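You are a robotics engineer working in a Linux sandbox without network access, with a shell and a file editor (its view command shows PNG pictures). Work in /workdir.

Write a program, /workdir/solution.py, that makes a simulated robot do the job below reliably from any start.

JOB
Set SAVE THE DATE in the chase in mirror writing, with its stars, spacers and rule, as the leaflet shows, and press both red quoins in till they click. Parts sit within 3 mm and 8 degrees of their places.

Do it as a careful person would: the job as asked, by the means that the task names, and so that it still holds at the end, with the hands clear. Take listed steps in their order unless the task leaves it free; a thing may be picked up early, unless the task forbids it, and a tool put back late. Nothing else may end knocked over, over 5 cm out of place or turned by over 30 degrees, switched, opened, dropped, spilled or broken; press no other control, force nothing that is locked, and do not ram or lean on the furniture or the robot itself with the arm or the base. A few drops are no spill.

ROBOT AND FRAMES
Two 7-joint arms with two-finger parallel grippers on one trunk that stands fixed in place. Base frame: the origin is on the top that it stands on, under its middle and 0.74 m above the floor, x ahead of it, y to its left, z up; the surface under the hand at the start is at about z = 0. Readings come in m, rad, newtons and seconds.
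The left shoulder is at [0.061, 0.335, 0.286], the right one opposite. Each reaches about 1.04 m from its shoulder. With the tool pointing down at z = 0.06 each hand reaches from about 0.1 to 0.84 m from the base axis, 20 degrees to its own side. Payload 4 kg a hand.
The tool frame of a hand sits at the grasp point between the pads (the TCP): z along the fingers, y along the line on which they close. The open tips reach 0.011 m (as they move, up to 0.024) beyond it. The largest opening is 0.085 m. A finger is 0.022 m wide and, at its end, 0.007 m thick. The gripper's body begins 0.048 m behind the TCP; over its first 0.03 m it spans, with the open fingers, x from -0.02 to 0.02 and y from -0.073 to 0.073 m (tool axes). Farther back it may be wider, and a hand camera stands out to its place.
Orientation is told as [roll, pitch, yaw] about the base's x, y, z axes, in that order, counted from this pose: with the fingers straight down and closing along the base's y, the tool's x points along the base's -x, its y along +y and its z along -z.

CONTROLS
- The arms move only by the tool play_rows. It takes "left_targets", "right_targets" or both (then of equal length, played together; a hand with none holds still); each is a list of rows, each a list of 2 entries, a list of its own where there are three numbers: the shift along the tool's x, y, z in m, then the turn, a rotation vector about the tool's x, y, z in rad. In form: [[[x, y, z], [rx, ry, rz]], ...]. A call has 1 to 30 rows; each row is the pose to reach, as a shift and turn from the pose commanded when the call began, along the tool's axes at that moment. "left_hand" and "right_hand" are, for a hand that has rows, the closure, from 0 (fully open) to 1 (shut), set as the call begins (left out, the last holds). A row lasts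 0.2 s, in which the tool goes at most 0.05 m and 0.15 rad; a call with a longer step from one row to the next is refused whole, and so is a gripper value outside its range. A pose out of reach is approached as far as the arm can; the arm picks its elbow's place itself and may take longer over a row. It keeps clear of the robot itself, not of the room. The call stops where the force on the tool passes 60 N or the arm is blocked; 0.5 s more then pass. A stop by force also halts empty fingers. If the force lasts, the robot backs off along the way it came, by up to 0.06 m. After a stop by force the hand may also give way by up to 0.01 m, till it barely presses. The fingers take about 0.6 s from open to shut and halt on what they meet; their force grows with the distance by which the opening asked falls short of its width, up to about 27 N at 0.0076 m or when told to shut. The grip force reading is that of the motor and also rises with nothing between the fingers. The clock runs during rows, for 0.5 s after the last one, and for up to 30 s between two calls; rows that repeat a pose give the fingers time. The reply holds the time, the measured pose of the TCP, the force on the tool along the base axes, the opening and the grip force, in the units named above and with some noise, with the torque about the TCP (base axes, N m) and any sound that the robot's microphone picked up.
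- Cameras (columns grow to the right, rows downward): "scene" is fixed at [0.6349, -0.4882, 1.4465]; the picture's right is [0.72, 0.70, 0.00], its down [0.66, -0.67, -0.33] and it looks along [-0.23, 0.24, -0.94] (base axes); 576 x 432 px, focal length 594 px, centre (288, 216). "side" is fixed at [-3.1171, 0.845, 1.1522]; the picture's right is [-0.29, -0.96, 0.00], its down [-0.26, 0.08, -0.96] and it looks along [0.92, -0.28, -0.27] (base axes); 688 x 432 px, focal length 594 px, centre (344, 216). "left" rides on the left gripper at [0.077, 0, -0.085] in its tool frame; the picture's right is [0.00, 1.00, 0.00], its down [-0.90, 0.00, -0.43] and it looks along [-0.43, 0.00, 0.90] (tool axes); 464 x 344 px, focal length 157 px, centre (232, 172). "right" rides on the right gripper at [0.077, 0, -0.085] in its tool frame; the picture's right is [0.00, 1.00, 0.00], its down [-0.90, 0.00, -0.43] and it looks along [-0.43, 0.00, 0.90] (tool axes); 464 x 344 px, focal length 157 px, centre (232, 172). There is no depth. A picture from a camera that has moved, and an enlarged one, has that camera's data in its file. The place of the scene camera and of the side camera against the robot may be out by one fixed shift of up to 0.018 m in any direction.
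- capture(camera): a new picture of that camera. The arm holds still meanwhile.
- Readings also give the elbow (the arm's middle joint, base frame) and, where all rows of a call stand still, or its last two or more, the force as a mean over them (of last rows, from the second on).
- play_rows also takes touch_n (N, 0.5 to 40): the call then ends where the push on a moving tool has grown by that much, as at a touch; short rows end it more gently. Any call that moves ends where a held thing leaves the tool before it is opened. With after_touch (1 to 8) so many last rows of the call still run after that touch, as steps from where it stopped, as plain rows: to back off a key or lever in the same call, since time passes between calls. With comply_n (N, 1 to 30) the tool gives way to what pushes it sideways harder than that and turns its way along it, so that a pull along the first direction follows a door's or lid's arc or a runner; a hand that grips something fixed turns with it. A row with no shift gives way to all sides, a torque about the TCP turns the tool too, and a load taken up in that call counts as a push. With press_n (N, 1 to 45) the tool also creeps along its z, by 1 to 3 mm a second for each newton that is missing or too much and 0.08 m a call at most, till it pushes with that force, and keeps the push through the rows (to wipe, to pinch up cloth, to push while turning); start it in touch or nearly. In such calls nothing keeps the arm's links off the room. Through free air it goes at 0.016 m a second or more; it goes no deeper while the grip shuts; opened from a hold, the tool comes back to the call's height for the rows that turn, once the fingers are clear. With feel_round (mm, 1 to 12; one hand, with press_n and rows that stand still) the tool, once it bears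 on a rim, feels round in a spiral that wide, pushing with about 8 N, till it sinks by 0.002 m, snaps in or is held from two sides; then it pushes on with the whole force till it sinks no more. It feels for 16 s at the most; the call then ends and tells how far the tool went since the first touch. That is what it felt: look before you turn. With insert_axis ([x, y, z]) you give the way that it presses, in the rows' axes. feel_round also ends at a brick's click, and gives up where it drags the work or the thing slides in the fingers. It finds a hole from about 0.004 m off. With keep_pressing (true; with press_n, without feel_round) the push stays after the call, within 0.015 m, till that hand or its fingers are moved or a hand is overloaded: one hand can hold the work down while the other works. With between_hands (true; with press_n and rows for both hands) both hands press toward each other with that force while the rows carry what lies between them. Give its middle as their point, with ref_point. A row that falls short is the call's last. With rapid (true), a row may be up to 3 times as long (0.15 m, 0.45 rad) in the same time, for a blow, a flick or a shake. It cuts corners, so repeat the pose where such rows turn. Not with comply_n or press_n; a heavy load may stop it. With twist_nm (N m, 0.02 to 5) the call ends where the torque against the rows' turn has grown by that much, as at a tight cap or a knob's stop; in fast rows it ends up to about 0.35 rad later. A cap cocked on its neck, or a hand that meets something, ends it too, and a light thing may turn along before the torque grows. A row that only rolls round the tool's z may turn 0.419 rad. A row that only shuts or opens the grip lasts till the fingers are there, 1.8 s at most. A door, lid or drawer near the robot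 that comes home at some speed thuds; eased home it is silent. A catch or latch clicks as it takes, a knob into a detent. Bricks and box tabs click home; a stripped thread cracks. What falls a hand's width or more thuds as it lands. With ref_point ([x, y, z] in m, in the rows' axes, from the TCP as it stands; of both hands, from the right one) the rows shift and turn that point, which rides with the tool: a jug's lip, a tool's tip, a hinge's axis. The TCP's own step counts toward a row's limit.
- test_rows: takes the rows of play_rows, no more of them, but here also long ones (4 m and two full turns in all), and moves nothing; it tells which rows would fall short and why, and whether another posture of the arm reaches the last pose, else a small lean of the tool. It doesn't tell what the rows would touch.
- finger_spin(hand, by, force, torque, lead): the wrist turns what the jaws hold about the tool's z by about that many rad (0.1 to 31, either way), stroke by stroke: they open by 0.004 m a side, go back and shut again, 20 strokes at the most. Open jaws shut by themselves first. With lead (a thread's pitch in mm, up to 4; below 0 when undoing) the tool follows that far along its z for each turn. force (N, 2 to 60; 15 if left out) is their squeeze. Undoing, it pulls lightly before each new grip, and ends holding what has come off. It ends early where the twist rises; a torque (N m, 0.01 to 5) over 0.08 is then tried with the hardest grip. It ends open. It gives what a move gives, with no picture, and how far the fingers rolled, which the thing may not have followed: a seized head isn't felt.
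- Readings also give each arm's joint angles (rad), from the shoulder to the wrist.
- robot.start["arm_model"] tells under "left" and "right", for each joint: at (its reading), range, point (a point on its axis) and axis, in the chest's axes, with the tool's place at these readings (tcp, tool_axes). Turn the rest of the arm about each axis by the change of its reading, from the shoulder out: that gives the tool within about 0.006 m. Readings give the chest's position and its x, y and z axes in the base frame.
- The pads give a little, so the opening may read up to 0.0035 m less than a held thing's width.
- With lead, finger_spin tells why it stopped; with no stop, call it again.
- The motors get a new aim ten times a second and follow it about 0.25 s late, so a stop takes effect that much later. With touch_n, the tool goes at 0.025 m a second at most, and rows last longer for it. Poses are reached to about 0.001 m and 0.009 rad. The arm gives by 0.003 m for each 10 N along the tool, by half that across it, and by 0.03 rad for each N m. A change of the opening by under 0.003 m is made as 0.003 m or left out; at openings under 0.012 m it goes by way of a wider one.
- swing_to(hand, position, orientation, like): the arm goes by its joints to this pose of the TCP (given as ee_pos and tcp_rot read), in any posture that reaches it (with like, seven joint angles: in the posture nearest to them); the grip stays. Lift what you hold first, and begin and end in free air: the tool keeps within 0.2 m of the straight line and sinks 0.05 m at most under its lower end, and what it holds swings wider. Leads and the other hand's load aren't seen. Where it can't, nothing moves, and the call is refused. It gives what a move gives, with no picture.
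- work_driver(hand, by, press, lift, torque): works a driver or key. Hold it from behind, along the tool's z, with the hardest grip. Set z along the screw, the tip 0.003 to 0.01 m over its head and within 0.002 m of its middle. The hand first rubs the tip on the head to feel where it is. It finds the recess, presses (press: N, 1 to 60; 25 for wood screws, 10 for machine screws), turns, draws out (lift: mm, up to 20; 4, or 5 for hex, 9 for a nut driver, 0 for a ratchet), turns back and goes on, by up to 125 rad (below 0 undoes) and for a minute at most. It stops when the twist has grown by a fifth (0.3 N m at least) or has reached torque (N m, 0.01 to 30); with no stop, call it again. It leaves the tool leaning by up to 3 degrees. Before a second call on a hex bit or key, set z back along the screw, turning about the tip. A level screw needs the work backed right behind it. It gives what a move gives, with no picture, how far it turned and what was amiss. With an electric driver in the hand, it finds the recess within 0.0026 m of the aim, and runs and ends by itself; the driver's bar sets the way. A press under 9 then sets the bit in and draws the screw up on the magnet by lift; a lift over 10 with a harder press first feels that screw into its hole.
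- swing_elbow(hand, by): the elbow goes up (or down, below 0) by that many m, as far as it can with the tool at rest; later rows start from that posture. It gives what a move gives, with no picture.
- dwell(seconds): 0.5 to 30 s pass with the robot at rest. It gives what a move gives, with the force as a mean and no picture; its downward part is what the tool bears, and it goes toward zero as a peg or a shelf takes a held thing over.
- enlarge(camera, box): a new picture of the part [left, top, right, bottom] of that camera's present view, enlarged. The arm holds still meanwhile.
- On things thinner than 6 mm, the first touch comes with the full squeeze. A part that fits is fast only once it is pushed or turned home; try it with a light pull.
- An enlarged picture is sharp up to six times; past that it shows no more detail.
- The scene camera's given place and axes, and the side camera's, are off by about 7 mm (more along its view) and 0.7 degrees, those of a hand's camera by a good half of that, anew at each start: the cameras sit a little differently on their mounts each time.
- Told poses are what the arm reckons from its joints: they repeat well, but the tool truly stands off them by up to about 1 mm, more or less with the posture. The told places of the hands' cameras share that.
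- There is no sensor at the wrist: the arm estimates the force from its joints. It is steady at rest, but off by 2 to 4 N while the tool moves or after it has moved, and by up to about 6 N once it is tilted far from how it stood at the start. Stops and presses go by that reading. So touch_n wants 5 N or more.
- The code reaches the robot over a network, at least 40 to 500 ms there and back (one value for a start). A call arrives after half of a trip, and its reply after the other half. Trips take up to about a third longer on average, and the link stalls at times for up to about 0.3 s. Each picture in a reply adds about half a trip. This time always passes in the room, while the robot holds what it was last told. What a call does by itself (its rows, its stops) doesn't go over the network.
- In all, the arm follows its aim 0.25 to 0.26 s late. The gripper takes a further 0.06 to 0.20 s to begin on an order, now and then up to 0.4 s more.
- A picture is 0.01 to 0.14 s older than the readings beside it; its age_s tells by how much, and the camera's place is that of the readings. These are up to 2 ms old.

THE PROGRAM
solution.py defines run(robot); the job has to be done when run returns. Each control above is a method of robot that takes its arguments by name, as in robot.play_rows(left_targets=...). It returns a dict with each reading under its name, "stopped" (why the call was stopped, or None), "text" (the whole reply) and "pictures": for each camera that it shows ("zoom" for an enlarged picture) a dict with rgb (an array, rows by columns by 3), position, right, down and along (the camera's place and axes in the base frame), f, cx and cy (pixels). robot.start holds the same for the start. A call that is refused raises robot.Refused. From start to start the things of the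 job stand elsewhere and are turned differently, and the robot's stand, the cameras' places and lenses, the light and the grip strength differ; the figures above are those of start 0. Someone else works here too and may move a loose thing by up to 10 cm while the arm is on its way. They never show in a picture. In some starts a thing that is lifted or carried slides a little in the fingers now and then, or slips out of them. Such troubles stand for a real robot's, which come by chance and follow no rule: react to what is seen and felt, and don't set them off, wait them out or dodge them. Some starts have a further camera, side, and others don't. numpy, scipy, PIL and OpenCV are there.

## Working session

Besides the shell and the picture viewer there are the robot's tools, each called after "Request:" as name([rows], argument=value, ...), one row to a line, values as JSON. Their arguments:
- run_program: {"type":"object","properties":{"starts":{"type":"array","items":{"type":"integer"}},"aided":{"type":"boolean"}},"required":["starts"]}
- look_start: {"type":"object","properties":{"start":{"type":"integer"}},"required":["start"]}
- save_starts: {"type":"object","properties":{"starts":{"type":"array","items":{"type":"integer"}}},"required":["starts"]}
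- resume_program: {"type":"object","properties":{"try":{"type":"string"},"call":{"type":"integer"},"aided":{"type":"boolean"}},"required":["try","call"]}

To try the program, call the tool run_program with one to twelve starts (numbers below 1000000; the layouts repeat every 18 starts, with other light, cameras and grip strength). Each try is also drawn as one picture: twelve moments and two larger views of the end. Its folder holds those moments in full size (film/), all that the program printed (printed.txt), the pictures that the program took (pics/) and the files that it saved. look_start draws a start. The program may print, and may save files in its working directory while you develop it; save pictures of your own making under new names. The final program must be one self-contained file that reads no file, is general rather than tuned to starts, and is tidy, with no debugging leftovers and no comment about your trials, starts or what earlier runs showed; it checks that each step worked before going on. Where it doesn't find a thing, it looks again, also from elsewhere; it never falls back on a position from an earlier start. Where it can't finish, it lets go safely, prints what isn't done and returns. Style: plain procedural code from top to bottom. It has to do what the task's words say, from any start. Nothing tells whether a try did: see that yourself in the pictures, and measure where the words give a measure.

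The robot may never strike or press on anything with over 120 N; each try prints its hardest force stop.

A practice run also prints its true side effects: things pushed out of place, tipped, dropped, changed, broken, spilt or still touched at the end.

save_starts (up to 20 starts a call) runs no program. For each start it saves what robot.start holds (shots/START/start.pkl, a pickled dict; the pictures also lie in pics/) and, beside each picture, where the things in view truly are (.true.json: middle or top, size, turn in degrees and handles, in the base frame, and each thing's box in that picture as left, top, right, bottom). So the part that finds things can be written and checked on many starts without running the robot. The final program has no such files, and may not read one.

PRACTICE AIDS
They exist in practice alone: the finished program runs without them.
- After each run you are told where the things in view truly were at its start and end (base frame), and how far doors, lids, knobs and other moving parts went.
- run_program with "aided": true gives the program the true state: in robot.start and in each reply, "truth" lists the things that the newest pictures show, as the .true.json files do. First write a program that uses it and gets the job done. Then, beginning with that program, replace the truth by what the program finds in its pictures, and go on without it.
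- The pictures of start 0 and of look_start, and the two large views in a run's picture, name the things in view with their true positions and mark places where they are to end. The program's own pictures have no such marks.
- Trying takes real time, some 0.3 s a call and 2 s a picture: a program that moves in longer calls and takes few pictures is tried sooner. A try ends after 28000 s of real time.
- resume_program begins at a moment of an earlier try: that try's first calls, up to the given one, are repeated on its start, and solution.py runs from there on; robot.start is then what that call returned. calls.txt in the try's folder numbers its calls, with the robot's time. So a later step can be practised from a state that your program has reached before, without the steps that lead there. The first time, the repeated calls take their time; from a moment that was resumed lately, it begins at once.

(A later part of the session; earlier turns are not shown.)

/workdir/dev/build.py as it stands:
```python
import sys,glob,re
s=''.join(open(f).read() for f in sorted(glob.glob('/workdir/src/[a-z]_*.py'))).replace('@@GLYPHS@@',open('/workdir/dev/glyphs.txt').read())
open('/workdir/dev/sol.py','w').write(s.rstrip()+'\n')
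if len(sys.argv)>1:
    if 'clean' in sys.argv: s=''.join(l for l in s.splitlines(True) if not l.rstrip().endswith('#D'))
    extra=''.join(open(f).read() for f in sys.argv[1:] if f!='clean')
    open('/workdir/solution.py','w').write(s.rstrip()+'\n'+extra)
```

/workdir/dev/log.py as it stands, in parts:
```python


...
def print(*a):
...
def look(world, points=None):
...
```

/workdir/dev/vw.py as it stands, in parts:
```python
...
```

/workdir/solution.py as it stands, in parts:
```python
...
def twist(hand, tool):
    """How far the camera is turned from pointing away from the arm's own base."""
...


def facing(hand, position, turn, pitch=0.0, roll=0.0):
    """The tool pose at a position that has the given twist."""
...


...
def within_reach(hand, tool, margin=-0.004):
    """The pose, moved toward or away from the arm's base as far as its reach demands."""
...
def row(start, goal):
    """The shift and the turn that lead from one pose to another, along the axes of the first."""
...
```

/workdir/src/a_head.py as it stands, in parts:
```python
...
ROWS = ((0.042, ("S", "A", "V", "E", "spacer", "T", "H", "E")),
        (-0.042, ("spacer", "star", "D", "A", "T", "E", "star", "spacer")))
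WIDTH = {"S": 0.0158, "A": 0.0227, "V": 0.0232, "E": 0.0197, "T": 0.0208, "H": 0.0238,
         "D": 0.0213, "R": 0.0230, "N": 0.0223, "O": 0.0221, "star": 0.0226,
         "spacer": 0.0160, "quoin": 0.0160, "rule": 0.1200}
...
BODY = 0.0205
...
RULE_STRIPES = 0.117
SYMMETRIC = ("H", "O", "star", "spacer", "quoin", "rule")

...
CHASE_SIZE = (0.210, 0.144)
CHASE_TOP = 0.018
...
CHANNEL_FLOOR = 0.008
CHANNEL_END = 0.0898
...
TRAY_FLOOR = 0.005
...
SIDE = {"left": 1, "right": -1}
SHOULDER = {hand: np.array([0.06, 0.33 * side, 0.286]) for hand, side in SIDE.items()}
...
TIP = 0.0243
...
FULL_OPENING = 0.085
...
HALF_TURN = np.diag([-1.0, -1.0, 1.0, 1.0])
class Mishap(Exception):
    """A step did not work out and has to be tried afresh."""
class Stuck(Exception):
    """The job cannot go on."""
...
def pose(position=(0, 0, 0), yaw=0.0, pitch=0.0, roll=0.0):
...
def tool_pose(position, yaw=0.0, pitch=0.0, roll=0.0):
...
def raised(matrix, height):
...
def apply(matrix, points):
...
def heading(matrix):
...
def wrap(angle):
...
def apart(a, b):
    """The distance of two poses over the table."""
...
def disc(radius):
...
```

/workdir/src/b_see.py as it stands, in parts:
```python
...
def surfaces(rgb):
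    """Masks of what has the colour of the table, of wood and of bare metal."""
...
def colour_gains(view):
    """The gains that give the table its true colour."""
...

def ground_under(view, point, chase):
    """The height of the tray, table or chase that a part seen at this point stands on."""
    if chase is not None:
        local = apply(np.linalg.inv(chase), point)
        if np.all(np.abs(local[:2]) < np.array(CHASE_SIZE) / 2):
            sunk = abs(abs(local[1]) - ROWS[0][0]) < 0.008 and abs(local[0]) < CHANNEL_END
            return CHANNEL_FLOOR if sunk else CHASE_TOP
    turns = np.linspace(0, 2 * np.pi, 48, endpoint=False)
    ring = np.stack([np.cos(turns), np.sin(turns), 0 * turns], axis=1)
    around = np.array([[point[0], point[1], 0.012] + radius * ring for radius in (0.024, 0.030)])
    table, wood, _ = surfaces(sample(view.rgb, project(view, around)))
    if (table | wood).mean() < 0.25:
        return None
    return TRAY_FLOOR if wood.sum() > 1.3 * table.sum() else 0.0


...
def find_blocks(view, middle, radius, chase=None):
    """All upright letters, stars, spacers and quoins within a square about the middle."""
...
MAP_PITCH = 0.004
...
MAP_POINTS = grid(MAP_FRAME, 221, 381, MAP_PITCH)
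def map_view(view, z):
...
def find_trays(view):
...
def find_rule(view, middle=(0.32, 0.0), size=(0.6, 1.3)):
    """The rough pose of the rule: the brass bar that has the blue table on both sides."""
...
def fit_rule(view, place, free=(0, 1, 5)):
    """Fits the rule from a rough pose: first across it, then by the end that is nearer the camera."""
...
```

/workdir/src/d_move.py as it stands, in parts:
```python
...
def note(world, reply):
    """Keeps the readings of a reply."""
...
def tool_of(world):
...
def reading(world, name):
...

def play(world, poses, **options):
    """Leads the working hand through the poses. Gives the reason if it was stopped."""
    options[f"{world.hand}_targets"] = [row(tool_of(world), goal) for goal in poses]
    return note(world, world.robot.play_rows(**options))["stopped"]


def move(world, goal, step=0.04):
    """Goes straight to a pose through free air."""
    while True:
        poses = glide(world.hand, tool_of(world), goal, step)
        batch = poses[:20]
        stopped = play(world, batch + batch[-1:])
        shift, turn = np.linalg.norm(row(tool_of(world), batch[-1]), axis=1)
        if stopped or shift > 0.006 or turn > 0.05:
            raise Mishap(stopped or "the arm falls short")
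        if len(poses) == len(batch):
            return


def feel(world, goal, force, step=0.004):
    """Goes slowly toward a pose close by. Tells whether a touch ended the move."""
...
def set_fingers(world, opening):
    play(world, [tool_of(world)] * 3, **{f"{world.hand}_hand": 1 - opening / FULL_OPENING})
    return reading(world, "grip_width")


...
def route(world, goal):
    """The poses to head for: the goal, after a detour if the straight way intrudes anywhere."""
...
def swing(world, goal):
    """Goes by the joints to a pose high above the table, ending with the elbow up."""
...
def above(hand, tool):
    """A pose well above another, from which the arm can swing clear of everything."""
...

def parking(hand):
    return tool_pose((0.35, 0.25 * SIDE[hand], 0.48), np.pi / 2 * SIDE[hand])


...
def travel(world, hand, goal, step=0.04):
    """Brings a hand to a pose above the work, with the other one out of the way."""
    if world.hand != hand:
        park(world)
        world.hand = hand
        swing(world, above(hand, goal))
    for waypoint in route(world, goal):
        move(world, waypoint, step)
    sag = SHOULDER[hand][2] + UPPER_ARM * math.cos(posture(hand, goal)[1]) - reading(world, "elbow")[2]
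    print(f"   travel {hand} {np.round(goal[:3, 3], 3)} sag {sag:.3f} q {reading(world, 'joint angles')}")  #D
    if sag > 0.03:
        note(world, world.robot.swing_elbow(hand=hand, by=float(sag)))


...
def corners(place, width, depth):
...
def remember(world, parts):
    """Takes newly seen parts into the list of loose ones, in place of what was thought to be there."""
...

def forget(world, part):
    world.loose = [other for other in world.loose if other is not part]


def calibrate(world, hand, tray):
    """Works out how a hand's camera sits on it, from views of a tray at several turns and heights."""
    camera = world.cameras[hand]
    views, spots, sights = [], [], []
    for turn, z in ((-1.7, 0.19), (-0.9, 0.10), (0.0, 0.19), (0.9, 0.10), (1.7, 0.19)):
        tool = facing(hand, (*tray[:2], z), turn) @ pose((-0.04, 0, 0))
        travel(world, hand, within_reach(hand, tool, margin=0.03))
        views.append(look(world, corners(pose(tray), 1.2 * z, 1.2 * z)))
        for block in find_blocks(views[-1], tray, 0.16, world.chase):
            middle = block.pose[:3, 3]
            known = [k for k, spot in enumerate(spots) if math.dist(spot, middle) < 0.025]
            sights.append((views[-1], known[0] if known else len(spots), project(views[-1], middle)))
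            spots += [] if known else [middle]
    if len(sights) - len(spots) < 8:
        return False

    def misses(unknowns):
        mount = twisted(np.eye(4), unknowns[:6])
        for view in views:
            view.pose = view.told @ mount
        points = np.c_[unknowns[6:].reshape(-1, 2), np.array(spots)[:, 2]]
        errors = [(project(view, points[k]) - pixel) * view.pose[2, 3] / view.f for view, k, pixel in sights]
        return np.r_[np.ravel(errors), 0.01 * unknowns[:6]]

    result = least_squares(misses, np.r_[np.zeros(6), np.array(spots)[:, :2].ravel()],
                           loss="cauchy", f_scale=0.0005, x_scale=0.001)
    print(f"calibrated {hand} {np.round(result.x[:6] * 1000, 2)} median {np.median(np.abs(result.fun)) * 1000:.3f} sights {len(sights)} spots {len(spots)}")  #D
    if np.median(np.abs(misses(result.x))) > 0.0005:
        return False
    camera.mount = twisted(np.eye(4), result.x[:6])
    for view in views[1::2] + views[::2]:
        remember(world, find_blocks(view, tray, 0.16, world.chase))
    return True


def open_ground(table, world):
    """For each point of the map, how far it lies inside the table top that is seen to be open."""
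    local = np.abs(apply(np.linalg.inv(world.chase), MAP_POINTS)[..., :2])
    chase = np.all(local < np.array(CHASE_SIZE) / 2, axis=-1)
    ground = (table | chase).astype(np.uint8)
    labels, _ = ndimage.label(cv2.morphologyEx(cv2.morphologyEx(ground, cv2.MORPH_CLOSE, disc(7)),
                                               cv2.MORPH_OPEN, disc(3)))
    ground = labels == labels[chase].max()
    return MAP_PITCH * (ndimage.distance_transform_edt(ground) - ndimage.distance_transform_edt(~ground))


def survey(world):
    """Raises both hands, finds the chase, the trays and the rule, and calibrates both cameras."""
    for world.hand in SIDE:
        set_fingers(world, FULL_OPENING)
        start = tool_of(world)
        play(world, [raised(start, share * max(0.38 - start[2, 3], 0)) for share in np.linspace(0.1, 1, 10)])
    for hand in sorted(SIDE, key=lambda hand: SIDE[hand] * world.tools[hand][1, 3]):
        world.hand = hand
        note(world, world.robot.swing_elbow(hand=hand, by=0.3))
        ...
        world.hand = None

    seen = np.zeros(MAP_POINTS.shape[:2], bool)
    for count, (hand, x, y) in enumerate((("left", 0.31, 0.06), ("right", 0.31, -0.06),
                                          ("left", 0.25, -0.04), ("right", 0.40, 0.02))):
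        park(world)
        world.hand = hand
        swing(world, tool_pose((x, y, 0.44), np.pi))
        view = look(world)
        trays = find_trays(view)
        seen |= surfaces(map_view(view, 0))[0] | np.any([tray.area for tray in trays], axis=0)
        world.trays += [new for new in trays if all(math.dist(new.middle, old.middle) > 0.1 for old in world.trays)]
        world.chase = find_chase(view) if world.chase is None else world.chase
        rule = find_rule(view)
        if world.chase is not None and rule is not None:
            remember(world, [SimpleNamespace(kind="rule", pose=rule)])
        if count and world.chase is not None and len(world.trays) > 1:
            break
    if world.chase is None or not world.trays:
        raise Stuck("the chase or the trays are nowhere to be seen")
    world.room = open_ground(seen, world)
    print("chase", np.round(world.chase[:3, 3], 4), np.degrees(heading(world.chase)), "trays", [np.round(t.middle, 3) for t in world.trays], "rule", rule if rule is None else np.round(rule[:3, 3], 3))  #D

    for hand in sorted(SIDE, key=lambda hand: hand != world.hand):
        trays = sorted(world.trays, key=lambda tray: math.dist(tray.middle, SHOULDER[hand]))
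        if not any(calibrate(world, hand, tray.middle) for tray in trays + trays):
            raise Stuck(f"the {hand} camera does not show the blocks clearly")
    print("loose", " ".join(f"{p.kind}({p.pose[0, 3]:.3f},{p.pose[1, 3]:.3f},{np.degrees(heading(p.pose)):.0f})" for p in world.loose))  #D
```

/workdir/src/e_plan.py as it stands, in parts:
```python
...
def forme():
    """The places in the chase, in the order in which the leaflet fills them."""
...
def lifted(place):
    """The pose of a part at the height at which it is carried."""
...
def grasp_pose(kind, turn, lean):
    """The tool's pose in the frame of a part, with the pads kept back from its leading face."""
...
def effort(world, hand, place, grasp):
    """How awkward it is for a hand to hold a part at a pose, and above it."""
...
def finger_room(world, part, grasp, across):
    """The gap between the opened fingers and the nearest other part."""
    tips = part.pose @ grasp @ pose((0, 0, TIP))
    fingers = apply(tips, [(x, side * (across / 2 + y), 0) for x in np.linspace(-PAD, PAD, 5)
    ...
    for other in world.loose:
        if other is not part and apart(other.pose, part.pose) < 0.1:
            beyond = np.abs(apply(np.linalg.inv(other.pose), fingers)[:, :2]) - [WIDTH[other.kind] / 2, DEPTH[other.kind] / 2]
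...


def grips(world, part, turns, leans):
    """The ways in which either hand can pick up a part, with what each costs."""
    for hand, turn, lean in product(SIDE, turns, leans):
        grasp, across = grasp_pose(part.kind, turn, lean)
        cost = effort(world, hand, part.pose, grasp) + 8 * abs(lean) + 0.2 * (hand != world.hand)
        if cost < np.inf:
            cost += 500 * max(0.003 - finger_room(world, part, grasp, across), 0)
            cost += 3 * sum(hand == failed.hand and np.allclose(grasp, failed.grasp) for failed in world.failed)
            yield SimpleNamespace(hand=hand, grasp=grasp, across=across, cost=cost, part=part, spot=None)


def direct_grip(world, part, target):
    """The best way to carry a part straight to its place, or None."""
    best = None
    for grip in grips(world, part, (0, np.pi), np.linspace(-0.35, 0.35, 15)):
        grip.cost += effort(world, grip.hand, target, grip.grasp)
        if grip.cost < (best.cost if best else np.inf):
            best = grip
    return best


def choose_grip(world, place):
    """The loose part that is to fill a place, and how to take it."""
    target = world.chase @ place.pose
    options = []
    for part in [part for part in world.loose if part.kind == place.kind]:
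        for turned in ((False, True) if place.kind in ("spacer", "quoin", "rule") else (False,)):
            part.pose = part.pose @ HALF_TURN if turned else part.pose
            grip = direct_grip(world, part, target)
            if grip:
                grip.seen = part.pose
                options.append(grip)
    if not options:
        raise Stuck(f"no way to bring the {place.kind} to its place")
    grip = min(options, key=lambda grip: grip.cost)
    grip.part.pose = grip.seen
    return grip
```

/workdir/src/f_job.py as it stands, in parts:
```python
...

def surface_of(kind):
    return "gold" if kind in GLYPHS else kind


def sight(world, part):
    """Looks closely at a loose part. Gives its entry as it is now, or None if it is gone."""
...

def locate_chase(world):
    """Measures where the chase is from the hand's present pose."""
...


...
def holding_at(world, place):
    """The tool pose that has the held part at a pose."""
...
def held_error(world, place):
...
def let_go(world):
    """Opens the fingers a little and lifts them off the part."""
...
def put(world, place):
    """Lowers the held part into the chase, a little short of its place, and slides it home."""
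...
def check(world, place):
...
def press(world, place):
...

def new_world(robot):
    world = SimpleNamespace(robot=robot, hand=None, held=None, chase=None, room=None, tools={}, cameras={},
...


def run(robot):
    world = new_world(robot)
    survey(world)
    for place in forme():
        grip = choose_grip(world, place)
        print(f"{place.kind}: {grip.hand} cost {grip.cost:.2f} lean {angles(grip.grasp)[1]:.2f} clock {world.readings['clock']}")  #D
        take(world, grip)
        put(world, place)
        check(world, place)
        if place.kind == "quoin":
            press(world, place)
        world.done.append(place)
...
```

View /workdir/v/a.png

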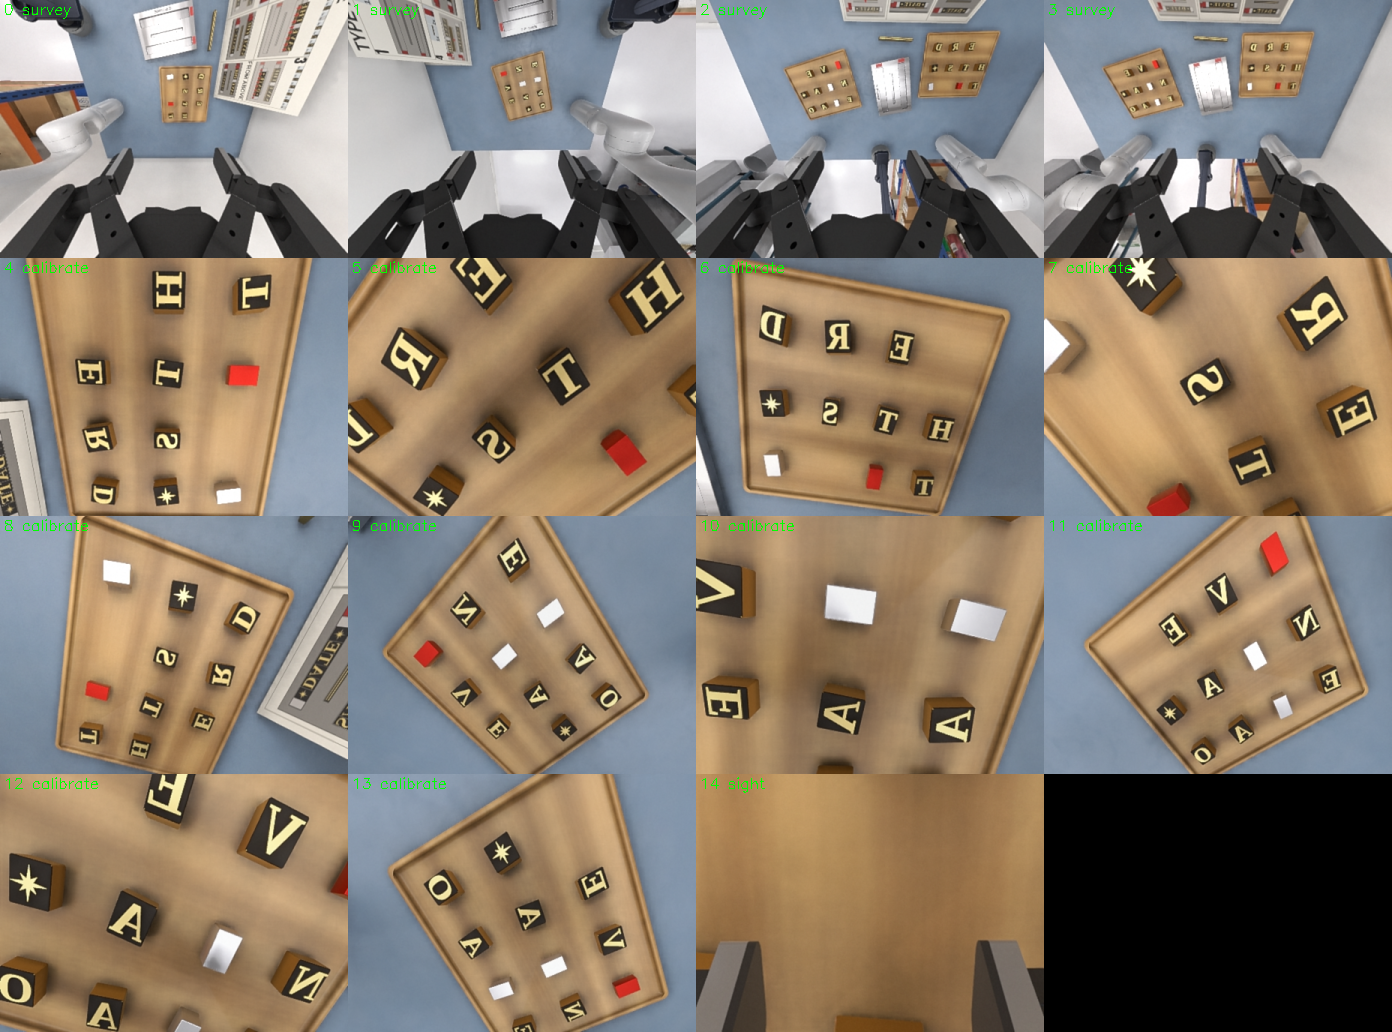

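```bash
cd /workdir && python3 - <<'E'
s=open('src/d_move.py').read()
def rep(a,b):
    global s
    assert a in s, a
    s=s.replace(a,b)
rep('''def play(world, poses, **options):
    """Leads the working hand through the poses. Gives the reason if it was stopped."""
''','''def play(world, poses, opening=None, **options):
    """Leads the working hand through the poses. Gives the reason if it was stopped."""
    if opening is not None:
        options[f"{world.hand}_hand"] = 1 - opening / FULL_OPENING
''')
rep('def move(world, goal, step=0.04):','def move(world, goal, step=0.04, opening=None):')
rep('play(world, batch + batch[-1:])','play(world, batch + batch[-1:], opening)')
rep('''    play(world, [tool_of(world)] * 3, **{f"{world.hand}_hand": 1 - opening / FULL_OPENING})''','''    play(world, [tool_of(world)] * 2, opening)''')
a=s.index('def parking(hand):'); b=s.index('    sag = SHOULDER')
s=s[:a]+'''def roll_to(world, turn):
    """Turns the hand about its own axis to a given twist."""
    start = tool_of(world)
    while abs(change := twist(world.hand, tool_of(world)) - turn) > 0.3:
        rolls = np.linspace(0, np.clip(change, -2.8, 2.8), 9)[1:]
        if play(world, [tool_of(world) @ pose(yaw=roll) for roll in rolls]) or np.allclose(tool_of(world), start, atol=0.1):
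            return
        start = tool_of(world)


def parking(hand, turn):
    return facing(hand, (0.35, 0.25 * SIDE[hand], 0.48), np.clip(turn, -2.4, 2.4))


def park(world):
    if world.hand is not None:
        if tool_of(world)[2, 3] < 0.3:
            move(world, above(world.hand, tool_of(world)))
        swing(world, parking(world.hand, twist(world.hand, tool_of(world))))
        world.hand = None


def bring_in(world, hand, goal):
    """Swings a hand from its parking place to a high pose, once the other one is parked."""
    park(world)
    world.hand = hand
    roll_to(world, twist(hand, goal))
    swing(world, goal)


def travel(world, hand, goal, step=0.04, opening=None):
    """Brings a hand to a pose above the work, with the other one out of the way."""
    if world.hand != hand:
        bring_in(world, hand, above(hand, goal))
    for waypoint in route(world, goal):
        move(world, waypoint, step, opening)
'''+s[b:]
rep('''    for turn, z in ((-1.7, 0.19), (-0.9, 0.10), (0.0, 0.19), (0.9, 0.10), (1.7, 0.19)):
        tool = facing(hand, (*tray[:2], z), turn) @ pose((-0.04, 0, 0))
        travel(world, hand, within_reach(hand, tool, margin=0.03))
        views.append(look(world, corners(pose(tray), 1.2 * z, 1.2 * z)))
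''','''    sense = np.copysign(1, twist(hand, world.tools[hand]))
    for turn, aside, z in ((1.5, 0, 0.19), (0.7, 0.05, 0.10), (0, -0.07, 0.17), (0, 0.07, 0.17),
                           (-0.7, -0.05, 0.10), (-1.5, 0, 0.19)):
        tool = facing(hand, (*tray[:2], z), sense * turn) @ pose((-0.04, aside, 0))
        travel(world, hand, within_reach(hand, tool, margin=0.03), opening=FULL_OPENING)
        views.append(look(world, corners(pose(tray), 1.2 * z, 1.2 * z)))
''')
rep('0.01 * unknowns[:6]]','0.03 * unknowns[:6]]')
rep('''    for view in views[1::2] + views[::2]:''','''    for view in views:''')
a=s.index('def survey(world):'); b=s.index('        view = look(world)\n        trays')
s=s[:a]+'''def raise_hands(world):
    """Lifts both hands clear, parks them elbow up and balances their cameras' colours."""
    for hand in sorted(SIDE, key=lambda hand: -SIDE[hand] * world.tools[hand][1, 3]):
        world.hand = hand
        start = tool_of(world)
        play(world, [raised(start, z) for z in np.linspace(0, max(0.38 - start[2, 3], 0), 9)[1:]], FULL_OPENING)
        note(world, world.robot.swing_elbow(hand=hand, by=0.3))
        swing(world, parking(hand, -1.3 * SIDE[hand]))
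        world.cameras[hand].gains = colour_gains(look(world))
    world.hand = None


def lookouts():
    return [(hand, tool_pose((x, y, 0.44), np.pi)) for hand, x, y in
            (("left", 0.31, 0.03), ("right", 0.31, -0.06), ("left", 0.24, -0.04), ("right", 0.40, 0.02))]


def survey(world):
    """Finds the chase, the trays and the rule from above, and calibrates both cameras."""
    table = np.zeros(MAP_POINTS.shape[:2], bool)
    for hand, tool in lookouts():
        bring_in(world, hand, tool)
'''+s[b:]
rep('''        seen |= surfaces(map_view(view, 0))[0] | np.any([tray.area for tray in trays], axis=0)
''','''        table |= surfaces(map_view(view, 0))[0]
''')
rep('''        trays = find_trays(view)
''','')
rep('''[new for new in trays if all''','''[new for new in find_trays(view) if all''')
rep('if count and world.chase','if world.chase')
rep('''    world.room = open_ground(seen, world)
''','''    map_ground(world, table)
''')
a=s.index('def open_ground'); b=s.index('def raise_hands')
s=s[:a]+'''def map_ground(world, table):
    """Maps how far each point lies inside the open ground, and inside bare table or a tray's floor."""
    local = np.abs(apply(np.linalg.inv(world.chase), MAP_POINTS)[..., :2])
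    chase = np.all(local < np.array(CHASE_SIZE) / 2, axis=-1)
    trays = np.any([tray.area for tray in world.trays], axis=0)
    ground = cv2.morphologyEx((table | chase | trays).astype(np.uint8), cv2.MORPH_CLOSE, disc(7))
    labels, _ = ndimage.label(cv2.morphologyEx(ground, cv2.MORPH_OPEN, disc(3)))
    ground = labels == labels[chase].max()
    inside = ndimage.distance_transform_edt
    world.room = MAP_PITCH * (inside(ground) - inside(~ground))
    world.floors = {0.0: MAP_PITCH * inside(table & ground & ~trays), TRAY_FLOOR: MAP_PITCH * inside(trays) - 0.01}


'''+s[b:]
s=s.rstrip()+'''


def scan(world, point):
    """Looks over the ground round a point from above and notes the parts on it."""
    hand = min(SIDE, key=lambda hand: abs(math.dist(point[:2], SHOULDER[hand][:2]) - 0.4) + 0.1 * (hand != world.hand))
    turn = np.clip(twist(hand, world.tools[hand]), -2.2, 2.2)
    tool = facing(hand, (*point[:2], 0.21), turn) @ pose((-0.06, 0, 0))
    travel(world, hand, within_reach(hand, tool, margin=0.03), opening=FULL_OPENING)
    view = look(world, corners(pose((*point[:2], BODY)), 0.24, 0.24))
    rule = find_rule(view, point[:2], (0.4, 0.4))
    remember(world, find_blocks(view, point, 0.15, world.chase))
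    if rule is not None:
        world.loose = [part for part in world.loose if part.kind != "rule"]
        remember(world, [SimpleNamespace(kind="rule", pose=rule)])


def search(world, kind, near):
    """Scans the open ground, nearest first, until a loose part of a kind is known."""
    points = list(MAP_POINTS[10::35, 10::35][world.room[10::35, 10::35] > 0.05])
    points += [tray.middle for tray in world.trays] + [world.chase[:3, 3]]
    for point in sorted(points, key=lambda point: math.dist(point[:2], near[:2])):
        if any(part.kind == kind for part in world.loose):
            return
        scan(world, point)
    if not any(part.kind == kind for part in world.loose):
        raise Stuck(f"no {kind} is to be found")


'''
open('src/d_move.py','w').write(s)

s=open('src/e_plan.py').read()
a=s.index('def grips(')
s=s[:a]+'''def grips(world, part, turns, leans):
    """The ways in which either hand can pick up a part, cheapest first."""
    options = []
    for hand, turn, lean in product(SIDE, turns, leans):
        grasp, across = grasp_pose(part.kind, turn, lean)
        cost = effort(world, hand, part.pose, grasp) + 8 * abs(lean) + 0.2 * (hand != world.hand)
        if cost < np.inf:
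            cost += 500 * max(0.003 - finger_room(world, part, grasp, across), 0)
            cost += 3 * sum(hand == old.hand and turn == old.turn and abs(lean - old.lean) < 0.12
                            and apart(part.pose, old.pose) < 0.01 for old in world.failed)
            options.append(SimpleNamespace(hand=hand, turn=turn, lean=lean, grasp=grasp, across=across,
                                           cost=cost, kind=part.kind, pose=part.pose, spot=None))
    return sorted(options, key=lambda grip: grip.cost)


def direct_grips(world, part, target):
    """The ways to carry a part straight to its place, cheapest first."""
    options = grips(world, part, (0, np.pi), np.linspace(-0.35, 0.35, 15))
    for grip in options:
        grip.cost += effort(world, grip.hand, target, grip.grasp)
    return sorted((grip for grip in options if grip.cost < np.inf), key=lambda grip: grip.cost)


def free_spots(world, kind, near):
    """Poses in which a part can be stood on the table or in a tray, the nearest first."""
    radius = max(WIDTH[kind] / 2 + 0.015, 0.036)
    points = [point + [0, 0, z + BODY] for z, room in world.floors.items()
              for point in MAP_POINTS[::5, ::5][room[::5, ::5] > radius]]
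    points = [point for point in points if math.dist(point[:2], world.chase[:2, 3]) > 0.125 + radius
              and all(math.dist(point[:2], part.pose[:2, 3]) > radius + WIDTH[part.kind] / 2 + 0.006
                      for part in world.loose)]
    points.sort(key=lambda point: math.dist(point[:2], near[:2]))
    return [pose(point, yaw) for point in points[::max(len(points) // 80, 1)] for yaw in np.arange(8) * np.pi / 4]


def relay_grips(world, part, target):
    """The ways to carry a part to a free spot from which it can be taken to its place."""
    turns = (0, np.pi) if part.kind == "rule" else np.arange(4) * np.pi / 2
    firsts = grips(world, part, turns, np.linspace(-0.6, 0.6, 13))[:3]
    seconds = grips(world, SimpleNamespace(kind=part.kind, pose=target), (0, np.pi), np.linspace(-0.35, 0.35, 15))[:4]
    options = []
    for spot in free_spots(world, part.kind, target[:3, 3]) if seconds else []:
        onward = min(effort(world, grip.hand, spot, grip.grasp) + 8 * abs(grip.lean) for grip in seconds)
        for grip in firsts if onward < np.inf else []:
            cost = grip.cost + effort(world, grip.hand, spot, grip.grasp) + onward + 3 + apart(spot, part.pose)
            options.append(SimpleNamespace(**vars(grip) | {"cost": cost, "spot": spot}))
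    return [grip for grip in options if grip.cost < np.inf]


def choose_grip(world, place):
    """Which loose part is to fill a place, and how to take it."""
    target = world.chase @ place.pose
    parts = [part for part in world.loose if part.kind == place.kind]
    parts = [part for part in parts if on_chase(world.chase, part.pose[:3, 3])] or parts
    options = []
    for plan in (direct_grips, relay_grips):
        if min((grip.cost for grip in options), default=np.inf) > 5:
            for part, flip in product(parts, [np.eye(4)] + [HALF_TURN] * (place.kind in PLAIN)):
                kept, part.pose = part.pose, part.pose @ flip
                options += plan(world, part, target)
                part.pose = kept
    if not options:
        raise Stuck(f"there is no way to bring the {place.kind} to its place")
    return min(options, key=lambda grip: grip.cost)


'''
rep('if other is not part and apart(other.pose, part.pose) < 0.1:','if 0.005 < apart(other.pose, part.pose) < 0.1:')
open('src/e_plan.py','w').write(s)

s=open('src/a_head.py').read()
rep('SYMMETRIC = ("H", "O", "star", "spacer", "quoin", "rule")','PLAIN = ("spacer", "quoin", "rule")\nSYMMETRIC = ("H", "O", "star") + PLAIN')
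open('src/a_head.py','w').write(s)
s=open('src/b_see.py').read()
rep('''def ground_under(view, point, chase):''','''def on_chase(chase, point):
    return np.all(np.abs(apply(np.linalg.inv(chase), point)[..., :2]) < np.array(CHASE_SIZE) / 2, axis=-1)


def ground_under(view, point, chase):''')
rep('''    if chase is not None:
        local = apply(np.linalg.inv(chase), point)
        if np.all(np.abs(local[:2]) < np.array(CHASE_SIZE) / 2):
            sunk = abs(abs(local[1]) - ROWS[0][0]) < 0.008 and abs(local[0]) < CHANNEL_END
            return CHANNEL_FLOOR if sunk else CHASE_TOP
''','''    if chase is not None and on_chase(chase, point):
        x, y, _ = np.abs(apply(np.linalg.inv(chase), point))
        return CHANNEL_FLOOR if abs(y - ROWS[0][0]) < 0.008 and x < CHANNEL_END else CHASE_TOP
''')
open('src/b_see.py','w').write(s)
s=open('src/d_move.py').read()
rep('''    local = np.abs(apply(np.linalg.inv(world.chase), MAP_POINTS)[..., :2])
    chase = np.all(local < np.array(CHASE_SIZE) / 2, axis=-1)
''','''    chase = on_chase(world.chase, MAP_POINTS)
''')
rep('''def forget(world, part):
    world.loose = [other for other in world.loose if other is not part]
''','''def forget(world, place):
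    world.loose = [part for part in world.loose if apart(part.pose, place) > 0.005]
''')
open('src/d_move.py','w').write(s)

s=open('src/f_job.py').read()
a=s.index('def surface_of'); b=s.index('def locate_chase')
s=s[:a]+'''def sight(world, kind, expected):
    """Looks closely for a loose part where it is expected. Gives its pose, or None."""
    if kind == "rule":
        view = look(world, corners(expected, 0.16, 0.06))
        rough = find_rule(view, expected[:2, 3], (0.24, 0.24))
        found, support = (None, 0) if rough is None else fit_rule(view, rough)
        seen = [SimpleNamespace(kind="rule", pose=found)] if support > 0.5 else []
    else:
        seen = find_blocks(look(world, corners(expected, 0.06, 0.06)), expected[:3, 3], 0.04, world.chase)
    stale = [part for part in world.loose if apart(part.pose, expected) < 0.005]
    remember(world, seen)
    world.loose = [part for part in world.loose if all(part is not old for old in stale)]
    for part in seen:
        if part.kind == kind and apart(part.pose, expected) < 0.03:
            reverse = kind in SYMMETRIC and part.pose[:2, 0] @ expected[:2, 0] < 0
            return part.pose @ HALF_TURN if reverse else part.pose
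    return None


def take(world, grip):
    """Picks up a part, after a last look at it."""
    travel(world, grip.hand, lifted(grip.pose) @ grip.grasp, opening=grip.across + 0.014)
    found = sight(world, grip.kind, grip.pose)
    if found is None:
        raise Mishap(f"the {grip.kind} is not where it was")
    print(f"  seen {grip.kind} off {np.round((np.linalg.inv(grip.pose) @ found)[:3, 3] * 1000, 1)} turn {np.degrees(wrap(heading(found) - heading(grip.pose))):.1f}")  #D
    if apart(found, grip.pose) > 0.015 or abs(wrap(heading(found) - heading(grip.pose))) > 0.15:
        raise Mishap(f"the {grip.kind} has moved")
    if apart(found, grip.pose) > 0.005:
        move(world, lifted(found) @ grip.grasp)
    goal = found @ grip.grasp
    if feel(world, goal, 9):
        raise Mishap(f"the fingers met something above the {grip.kind}")
    width = set_fingers(world, 0)
    print(f"  gripped {width} err {np.round(np.array(row(goal, tool_of(world))) * 1000, 1).tolist()}")  #D
    world.held = SimpleNamespace(kind=grip.kind, across=grip.across, pose=np.linalg.inv(tool_of(world)) @ found)
    if not is_holding(world):
        raise Mishap(f"the fingers did not close on the {grip.kind}")
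    forget(world, found)
    move(world, lifted(found) @ grip.grasp, 0.015)


def is_holding(world):
    return world.held is not None and -0.005 < reading(world, "grip_width") - world.held.across < 0.002


'''+s[b:]
a=s.index('def new_world')
s=s[:a]+'''def set_down(world, spot):
    """Stands the held part on a free spot."""
    kind = world.held.kind
    travel(world, world.hand, holding_at(world, lifted(spot)), 0.03)
    feel(world, holding_at(world, raised(spot, -0.003)), 7)
    if held_error(world, spot)[0, 2] > 0.005:
        world.loose.append(SimpleNamespace(kind="O", pose=spot))
        raise Mishap("the spot is not free")
    let_go(world)
    remember(world, [SimpleNamespace(kind=kind, pose=spot)])


def recover(world):
    """After a mishap: frees the hand, then looks at the ground where it happened."""
    point = apply(tool_of(world), (0, 0, TIP))
    if is_holding(world):
        move(world, raised(tool_of(world), max(0.06 - point[2], 0)), 0.015)
        grasp = np.linalg.inv(world.held.pose)
        set_down(world, min(free_spots(world, world.held.kind, point),
                            key=lambda spot: effort(world, world.hand, spot, grasp) + math.dist(spot[:3, 3], point)))
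        return
    world.held = None
    if point[2] < 0.04:
        set_fingers(world, max(reading(world, "grip_width") + 0.008, 0.02))
        move(world, raised(tool_of(world), 0.06 - point[2]), 0.015)
    scan(world, point)


def fill(world, place):
    """Brings a part of the right kind to a place, trying afresh after each mishap."""
    mishap = None
    for _ in range(10):
        try:
            if mishap:
                recover(world)
            mishap = None
            search(world, place.kind, tool_of(world)[:3, 3])
            grip = choose_grip(world, place)
            print(f"{place.kind}: {grip.hand} cost {grip.cost:.2f} lean {grip.lean:.2f} turn {grip.turn:.1f} relay {grip.spot is not None} clock {world.readings['clock']}")  #D
            world.failed.append(grip)
            take(world, grip)
            if grip.spot is not None:
                set_down(world, grip.spot)
                continue
            put(world, place)
            check(world, place)
            world.failed = []
            return
        except Mishap as reason:
            print(f"! mishap at {world.readings['clock']}: {reason}")  #D
            mishap = reason
    raise Stuck(f"the {place.kind} cannot be set")


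'''+s[a:]
a=s.index('def run(robot):')
s=s[:a]+'''def run(robot):
    world = new_world(robot)
    raise_hands(world)
    survey(world)
    for place in forme():
        fill(world, place)
        if place.kind == "quoin":
            press(world, place)
        world.done.append(place)
    park(world)
'''
open('src/f_job.py','w').write(s)
E
python3 dev/build.py dev/log.py && python3 -c "import ast;ast.parse(open('solution.py').read())"
```

```text
(no output)
```

Request:
run_program(starts=[1,10])

```text
start 1: the program ran to its end; ended at 221 s after 147 calls; force stops 0; side effects: type is still touched; picture: runs/010_start1/film.png
truly, at the start (base frame, m): type chase middle [0.327, -0.04, 0.009], turned -169.0 degrees; letter s block middle [0.404, -0.248, 0.017], turned -90.0 degrees; letter a block middle [0.26, 0.252, 0.017], turned -68.0 degrees; letter v block middle [0.402, 0.229, 0.017], turned -78.0 degrees; letter e block middle [0.387, 0.285, 0.017], turned -74.0 degrees; spacer block middle [0.337, -0.191, 0.015], turned -80.0 degrees; letter t block middle [0.404, -0.306, 0.017], turned -95.0 degrees; letter h block middle [0.405, -0.364, 0.017], turned -89.0 degrees; letter e block middle [0.47, -0.305, 0.017], turned -90.0 degrees; spacer block middle [0.338, 0.213, 0.015], turned -76.0 degrees; star block middle [0.309, 0.325, 0.017], turned -71.0 degrees; letter d block middle [0.469, -0.189, 0.017], turned -98.0 degrees; letter a block middle [0.323, 0.269, 0.017], turned -81.0 degrees; letter t block middle [0.339, -0.365, 0.017], turned -83.0 degrees; letter e block middle [0.289, 0.14, 0.017], turned -82.0 degrees; star block middle [0.403, -0.19, 0.017], turned -81.0 degrees
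truly, at the end (base frame, m): type chase middle [0.327, -0.04, 0.009], turned -169.0 degrees; letter s block middle [0.254, -0.096, 0.02], turned -169.0 degrees; letter a block middle [0.273, -0.093, 0.02], turned -169.0 degrees; letter v block middle [0.295, -0.089, 0.02], turned -169.0 degrees; letter e block middle [0.387, 0.285, 0.017], turned -74.0 degrees; spacer block middle [0.334, -0.081, 0.018], turned -169.0 degrees; letter t block middle [0.352, -0.078, 0.02], turned -169.0 degrees; letter h block middle [0.374, -0.074, 0.02], turned -168.0 degrees; letter e block middle [0.316, -0.084, 0.02], turned -169.0 degrees; spacer block middle [0.338, 0.213, 0.015], turned -76.0 degrees; star block middle [0.309, 0.325, 0.017], turned -71.0 degrees; letter d block middle [0.469, -0.189, 0.017], turned -98.0 degrees; letter a block middle [0.323, 0.269, 0.017], turned -81.0 degrees; letter t block middle [0.339, -0.365, 0.017], turned -83.0 degrees; letter e block middle [0.318, 0.149, 0.017], turned -83.0 degrees; star block middle [0.403, -0.19, 0.017], turned -81.0 degrees
! mishap at 135.0: the E has moved
! Traceback (most recent call last):
  File "solution.py", line 1235, in run
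    _run(robot)
    ~~~~^^^^^^^
  File "solution.py", line 1210, in run
    fill(world, place)
    ~~~~^^^^^^^^^^^^^^
  File "solution.py", line 1182, in fill
    put(world, place)
    ~~~^^^^^^^^^^^^^^
  File "solution.py", line 1107, in put
    raise Stuck(f"the {place.kind} does not go in")
<run_path>.Stuck: the H does not go in

END real 365 pictures 44

start 10: the program ran to its end; ended at 258 s after 175 calls; force stops 0; side effects: type is still touched; picture: runs/010_start10/film.png
truly, at the start (base frame, m): type chase middle [0.332, -0.022, 0.009], turned -89.0 degrees; letter s block middle [0.304, -0.324, 0.017], turned -65.0 degrees; letter a block middle [0.318, 0.332, 0.017], turned -106.0 degrees; letter v block middle [0.416, 0.226, 0.017], turned -116.0 degrees; letter e block middle [0.439, 0.279, 0.017], turned -113.0 degrees; spacer block middle [0.219, -0.3, 0.015], turned -55.0 degrees; letter t block middle [0.329, -0.376, 0.017], turned -70.0 degrees; letter h block middle [0.354, -0.428, 0.017], turned -64.0 degrees; letter e block middle [0.388, -0.347, 0.017], turned -65.0 degrees; spacer block middle [0.356, 0.253, 0.015], turned -115.0 degrees; star block middle [0.402, 0.359, 0.017], turned -109.0 degrees; letter d block middle [0.338, -0.243, 0.017], turned -73.0 degrees; letter a block middle [0.379, 0.306, 0.017], turned -119.0 degrees; letter t block middle [0.295, -0.457, 0.017], turned -58.0 degrees; letter e block middle [0.272, 0.226, 0.017], turned -120.0 degrees; star block middle [0.279, -0.271, 0.017], turned -56.0 degrees
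truly, at the end (base frame, m): type chase middle [0.332, -0.022, 0.009], turned -89.0 degrees; letter s block middle [0.375, -0.103, 0.02], turned -89.0 degrees; letter a block middle [0.375, -0.084, 0.02], turned -89.0 degrees; letter v block middle [0.375, -0.061, 0.02], turned -89.0 degrees; letter e block middle [0.375, -0.039, 0.02], turned -89.0 degrees; spacer block middle [0.219, -0.3, 0.015], turned -55.0 degrees; letter t block middle [0.374, -0.003, 0.02], turned -89.0 degrees; letter h block middle [0.374, 0.019, 0.02], turned -89.0 degrees; letter e block middle [0.388, -0.347, 0.017], turned -65.0 degrees; spacer block middle [0.374, -0.022, 0.018], turned -89.0 degrees; star block middle [0.402, 0.359, 0.017], turned -109.0 degrees; letter d block middle [0.338, -0.243, 0.017], turned -73.0 degrees; letter a block middle [0.379, 0.306, 0.017], turned -119.0 degrees; letter t block middle [0.295, -0.457, 0.017], turned -58.0 degrees; letter e block middle [0.373, 0.041, 0.02], turned -89.0 degrees; star block middle [0.279, -0.271, 0.017], turned -56.0 degrees
! Traceback (most recent call last):
  File "solution.py", line 1235, in run
    _run(robot)
    ~~~~^^^^^^^
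  File "solution.py", line 1210, in run
    fill(world, place)
    ~~~~^^^^^^^^^^^^^^
  File "solution.py", line 1182, in fill
    put(world, place)
    ~~~^^^^^^^^^^^^^^
  File "solution.py", line 1107, in put
    raise Stuck(f"the {place.kind} does not go in")
<run_path>.Stuck: the spacer does not go in

END real 418 pictures 50
```

```bash
cd /workdir && grep -v -E 'travel|\[pic' runs/010_start1/log.txt | cut -c1-170 | grep -v -E '^(loose| +File|  +~|    _run|    fill|    put|    raise)' | head -90; echo; grep -E 'calibrated' runs/010_start10/log.txt;  grep -v -E 'travel|\[pic' runs/010_start10/log.txt | cut -c1-170 | tail -36 | head -22; python3 dev/vw.py 010_start1/ '(1[6-9]|2[0-3]|3[2-9]|4[0-3])' 5 0.6
```

```text
chase [ 0.3226 -0.0335  0.018 ] -169.07893782933408 trays [array([0.325, 0.248, 0.   ]), array([ 0.402, -0.271,  0.   ])] rule [ 0.491 -0.028  0.02 ]
calibrated left [ 4.9   0.25 -1.78  8.35  1.98  5.76] median 0.104 sights 54 spots 11
calibrated right [ 0.46  0.62 -3.71 -1.87  2.13  4.61] median 0.151 sights 48 spots 10
S: right cost 0.00 lean 0.00 turn 0.0 relay False clock 60.6
  seen S off [-0.4  0.5 -0. ] turn -0.5
  gripped 0.0253 err [[0.1, 0.2, -0.1], [-5.0, 0.0, -3.8]]
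  chase off [-1.51  7.45] turn -0.48 support 0.35
  held6 [[1.5, 0.6, -1.3], [-0.0, -14.1, -2.8]] support 0.77
  held [[0.4, 0.6, 0.0], [0.0, -0.0, 1.1]] support 0.76 in tool y 0.23
  mouth [[0.7, -0.5, 0.4], [0.0, -2.0, -3.4]]
  mouth [[-0.3, -0.6, 0.5], [2.0, 4.0, 3.6]]
  mouth [[-0.2, 0.7, -0.7], [2.0, 4.0, 3.6]]
  down True [[-0.4, 0.1, -0.1], [0.0, -5.0, 3.6]] F [-0.7, -0.5, 0.5] None
  slid False [[-0.2, -0.0, 0.6], [2.0, 5.0, -5.4]] F [1.7, -0.8, -1.7]
  check [[-0.7, -0.1, 0.0], [0.0, 0.0, -3.6]] support 0.96
A: right cost 0.00 lean 0.00 turn 0.0 relay False clock 87.9
  seen A off [ 0.2 -1.   0. ] turn -0.1
  gripped 0.0253 err [[0.4, -0.3, 0.7], [0.0, 0.0, -0.9]]
  chase off [0.03 0.09] turn 0.13 support 0.40
  held6 [[3.4, -0.3, -3.1], [-0.0, -26.4, 1.7]] support 0.95
  held [[1.0, -0.2, 0.0], [0.0, -0.0, -0.5]] support 0.84 in tool y 0.10
  mouth [[0.4, -0.1, -0.2], [-3.0, 3.0, -2.4]]
  down False [[0.1, -0.5, 0.0], [2.0, 0.0, -1.4]] F [-1.7, -1.4, 2.9] None
  slid False [[-2.1, -0.3, 0.2], [2.0, 4.0, -1.4]] F [0.7, -0.7, 1.7]
  check [[-1.7, -0.1, 0.0], [0.0, 0.0, -0.6]] support 0.93
V: right cost 0.09 lean 0.00 turn 0.0 relay False clock 110.5
  seen V off [ 0.1 -1.   0. ] turn 0.0
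  gripped 0.0253 err [[0.2, -0.3, -0.3], [-3.0, -2.0, 0.0]]
  chase off [ 0.55 -0.04] turn 0.01 support 0.45
  held6 [[2.5, -0.2, -3.0], [0.0, -25.1, 1.8]] support 0.98
  held [[0.2, -0.3, 0.0], [-0.0, -0.0, 1.9]] support 0.82 in tool y -0.05
  mouth [[0.0, -0.1, -0.2], [-1.0, 2.0, -3.3]]
  down False [[0.2, -0.5, 0.0], [-1.0, 0.0, 3.7]] F [-1.9, -2.3, 3.3] None
  slid False [[-1.2, -0.5, 0.4], [-3.0, 4.0, 3.7]] F [1.4, -0.2, -1.8]
  check [[-0.9, 0.1, 0.0], [0.0, 0.0, 1.5]] support 0.92
E: right cost 0.00 lean 0.00 turn 0.0 relay False clock 131.5
  seen E off [-4.9 28.4  0. ] turn -1.7
! mishap at 135.0: the E has moved
E: right cost 0.00 lean 0.00 turn 0.0 relay False clock 136.8
  seen E off [-0.2  0.2 -0. ] turn 0.2
  gripped 0.0253 err [[0.9, 0.2, 0.4], [2.0, 0.0, 0.7]]
  chase off [ 0.35 -0.24] turn 0.05 support 0.66
  held6 [[1.5, 0.2, -2.7], [-0.1, -3.7, 1.6]] support 0.87
  held [[-0.7, 0.2, 0.0], [-0.0, -0.0, -4.6]] support 0.78 in tool y 0.03
  mouth [[0.6, 0.0, -0.1], [2.0, 0.0, -0.8]]
  mouth [[-0.4, -0.7, 0.9], [-9.0, 3.0, 1.2]]
  mouth [[-0.3, 0.5, -0.2], [-0.0, -0.0, 1.2]]
  down True [[0.3, -0.2, 1.7], [2.0, -0.0, -7.8]] F [-0.5, -0.2, -1.2] None
  slid False [[-2.2, -0.9, 2.2], [-0.0, 5.0, -0.8]] F [3.2, -0.5, -2.6]
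  check [[-1.0, -0.4, 0.0], [0.0, 0.0, 3.0]] support 0.89
spacer: right cost 0.00 lean 0.00 turn 0.0 relay False clock 160.3
  seen spacer off [-1.5 -0.1 -0. ] turn 0.0
  gripped 0.0253 err [[-0.1, -0.2, -0.7], [5.0, 0.0, 0.8]]
  chase off [-0.13  0.32] turn 0.03 support 0.66
  held6 [[-1.5, -0.8, 2.8], [-0.1, 41.8, -2.1]] support 0.79
  held [[0.7, -0.5, 0.0], [-0.0, 0.0, -1.2]] support 0.77 in tool y -0.18
  mouth [[-0.0, -0.2, -0.2], [0.0, 2.0, -4.9]]
  down True [[0.1, -0.4, -0.0], [-2.0, 2.0, -4.9]] F [-0.4, -0.1, -0.1] None
  slid False [[-1.5, -0.4, 0.9], [-7.0, 5.0, 3.1]] F [1.9, 3.2, -0.5]
  check [[-1.6, 0.0, 0.0], [0.0, 0.0, -7.6]] support 0.98
T: right cost 0.00 lean 0.00 turn 0.0 relay False clock 181.5
  seen T off [-0.2  0.2 -0. ] turn -0.2
  gripped 0.0253 err [[0.9, 0.2, -0.4], [3.0, -2.0, -3.1]]
  chase off [-0.35 -0.13] turn -0.08 support 0.61
  held6 [[2.0, 0.6, -1.7], [0.1, -15.7, 0.1]] support 0.89
  held [[0.7, 0.6, -0.0], [0.0, 0.0, 2.7]] support 0.79 in tool y 0.39
  mouth [[-0.4, 0.2, 0.6], [-0.0, 2.0, 3.5]]
  down True [[0.7, -0.3, -0.0], [0.0, 2.0, -5.5]] F [-1.0, -1.6, 0.7] None
  slid False [[-1.0, -0.4, 1.0], [1.0, 0.0, 3.5]] F [-0.5, -1.2, -1.5]
  check [[-1.3, -0.0, 0.0], [0.0, 0.0, 2.9]] support 0.96
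H: right cost 0.00 lean 0.00 turn 0.0 relay False clock 201.7
  seen H off [ 0.   0.1 -0. ] turn 0.1
  gripped 0.0253 err [[0.7, 0.4, 0.0], [-4.0, -4.0, 1.1]]
  chase off [-0.31  0.14] turn 0.02 support 0.61
  held6 [[1.4, 0.9, -4.6], [-0.5, 5.7, -0.3]] support 0.86
  held [[-2.3, 0.9, -0.0], [-0.0, 0.0, -24.1]] support 0.56 in tool y 0.44
  mouth [[-0.6, 0.2, 0.3], [-1.9, -3.0, -4.6]]
  mouth [[-0.2, -0.4, 0.7], [-0.2, 7.0, 4.4]]
  mouth [[-0.1, 0.5, -0.7], [-4.0, 0.9, 3.4]]
  down True [[-0.3, -0.5, 3.3], [-0.8, -7.0, 2.4]] F [1.8, -1.1, -0.1] None
! Traceback (most recent call last):
<run_path>.Stuck: the H does not go in

END real 365 pictures 44

calibrated left [ 0.6  -2.99 -0.76  1.94  1.16 -1.04] median 0.087 sights 55 spots 11
calibrated right [-3.3  -3.59  1.72  6.74 -8.98 -1.76] median 0.060 sights 46 spots 10
  down False [[0.1, 0.3, -0.1], [5.0, 0.0, 7.3]] F [-0.6, -1.7, 4.9] None
  slid False [[-0.6, 0.1, 0.0], [-2.0, -2.0, -1.7]] F [-0.3, 1.6, 3.5]
  check [[-0.6, 0.2, 0.0], [0.0, 0.0, -1.2]] support 0.92
E: right cost 0.00 lean 0.00 turn 0.0 relay False clock 224.3
  seen E off [-0.1  1.1  0. ] turn 0.6
  gripped 0.0252 err [[-0.5, 0.4, 0.2], [0.0, 0.0, 0.6]]
  chase off [ 0.38 -0.12] turn -0.05 support 0.61
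  held6 [[0.2, 0.8, 0.2], [-0.0, -9.4, -1.2]] support 0.87
  held [[0.3, 0.8, 0.0], [0.0, 0.0, -1.0]] support 0.87 in tool y 0.37
  mouth [[-0.1, 0.1, 0.4], [-2.0, 3.0, 4.3]]
  down False [[-0.7, 0.7, -0.2], [5.0, 4.0, -4.7]] F [-0.7, 0.3, 3.3] None
  slid False [[-0.4, -0.0, 0.1], [5.0, -2.0, 4.3]] F [0.2, 1.6, 2.2]
  check [[-0.3, -0.0, 0.0], [0.0, 0.0, 3.3]] support 0.93
spacer: right cost 0.09 lean 0.00 turn 0.0 relay False clock 242.5
  seen spacer off [-0.5  0.7  0. ] turn 0.1
  gripped 0.0252 err [[0.9, 0.4, -0.7], [-2.0, 5.0, -1.1]]
  chase off [-0.1   0.66] turn 0.08 support 0.48
  held6 [[2.5, 0.6, -3.5], [-0.0, -37.1, -6.8]] support 1.00
  held [[-0.5, 0.1, 0.0], [-0.0, -0.0, -6.0]] support 0.82 in tool y -0.35
  mouth [[-0.3, 0.1, -0.1], [0.0, -3.0, -1.8]]
  down True [[-0.4, -0.6, 8.0], [0.0, -1.0, 6.2]] F [-0.6, -0.1, 0.2] None
! Traceback (most recent call last):Traceback (most recent call last):
  File "/workdir/dev/vw.py", line 12, in <module>
    L=load(sys.argv[1]); pat=sys.argv[2]; nc=int(sys.argv[3]); sc=float(sys.argv[4]); ims=[]
  File "/workdir/dev/vw.py", line 4, in load
    def load(run): return pickle.load(open(glob.glob(f'/workdir/runs/{run}*/log.pkl')[0],'rb'))
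                                           ~~~~~~~~~~~~~~~~~~~~~~~~~~~~~~~~~~~~~~~~~~^^^
IndexError: list index out of range
```

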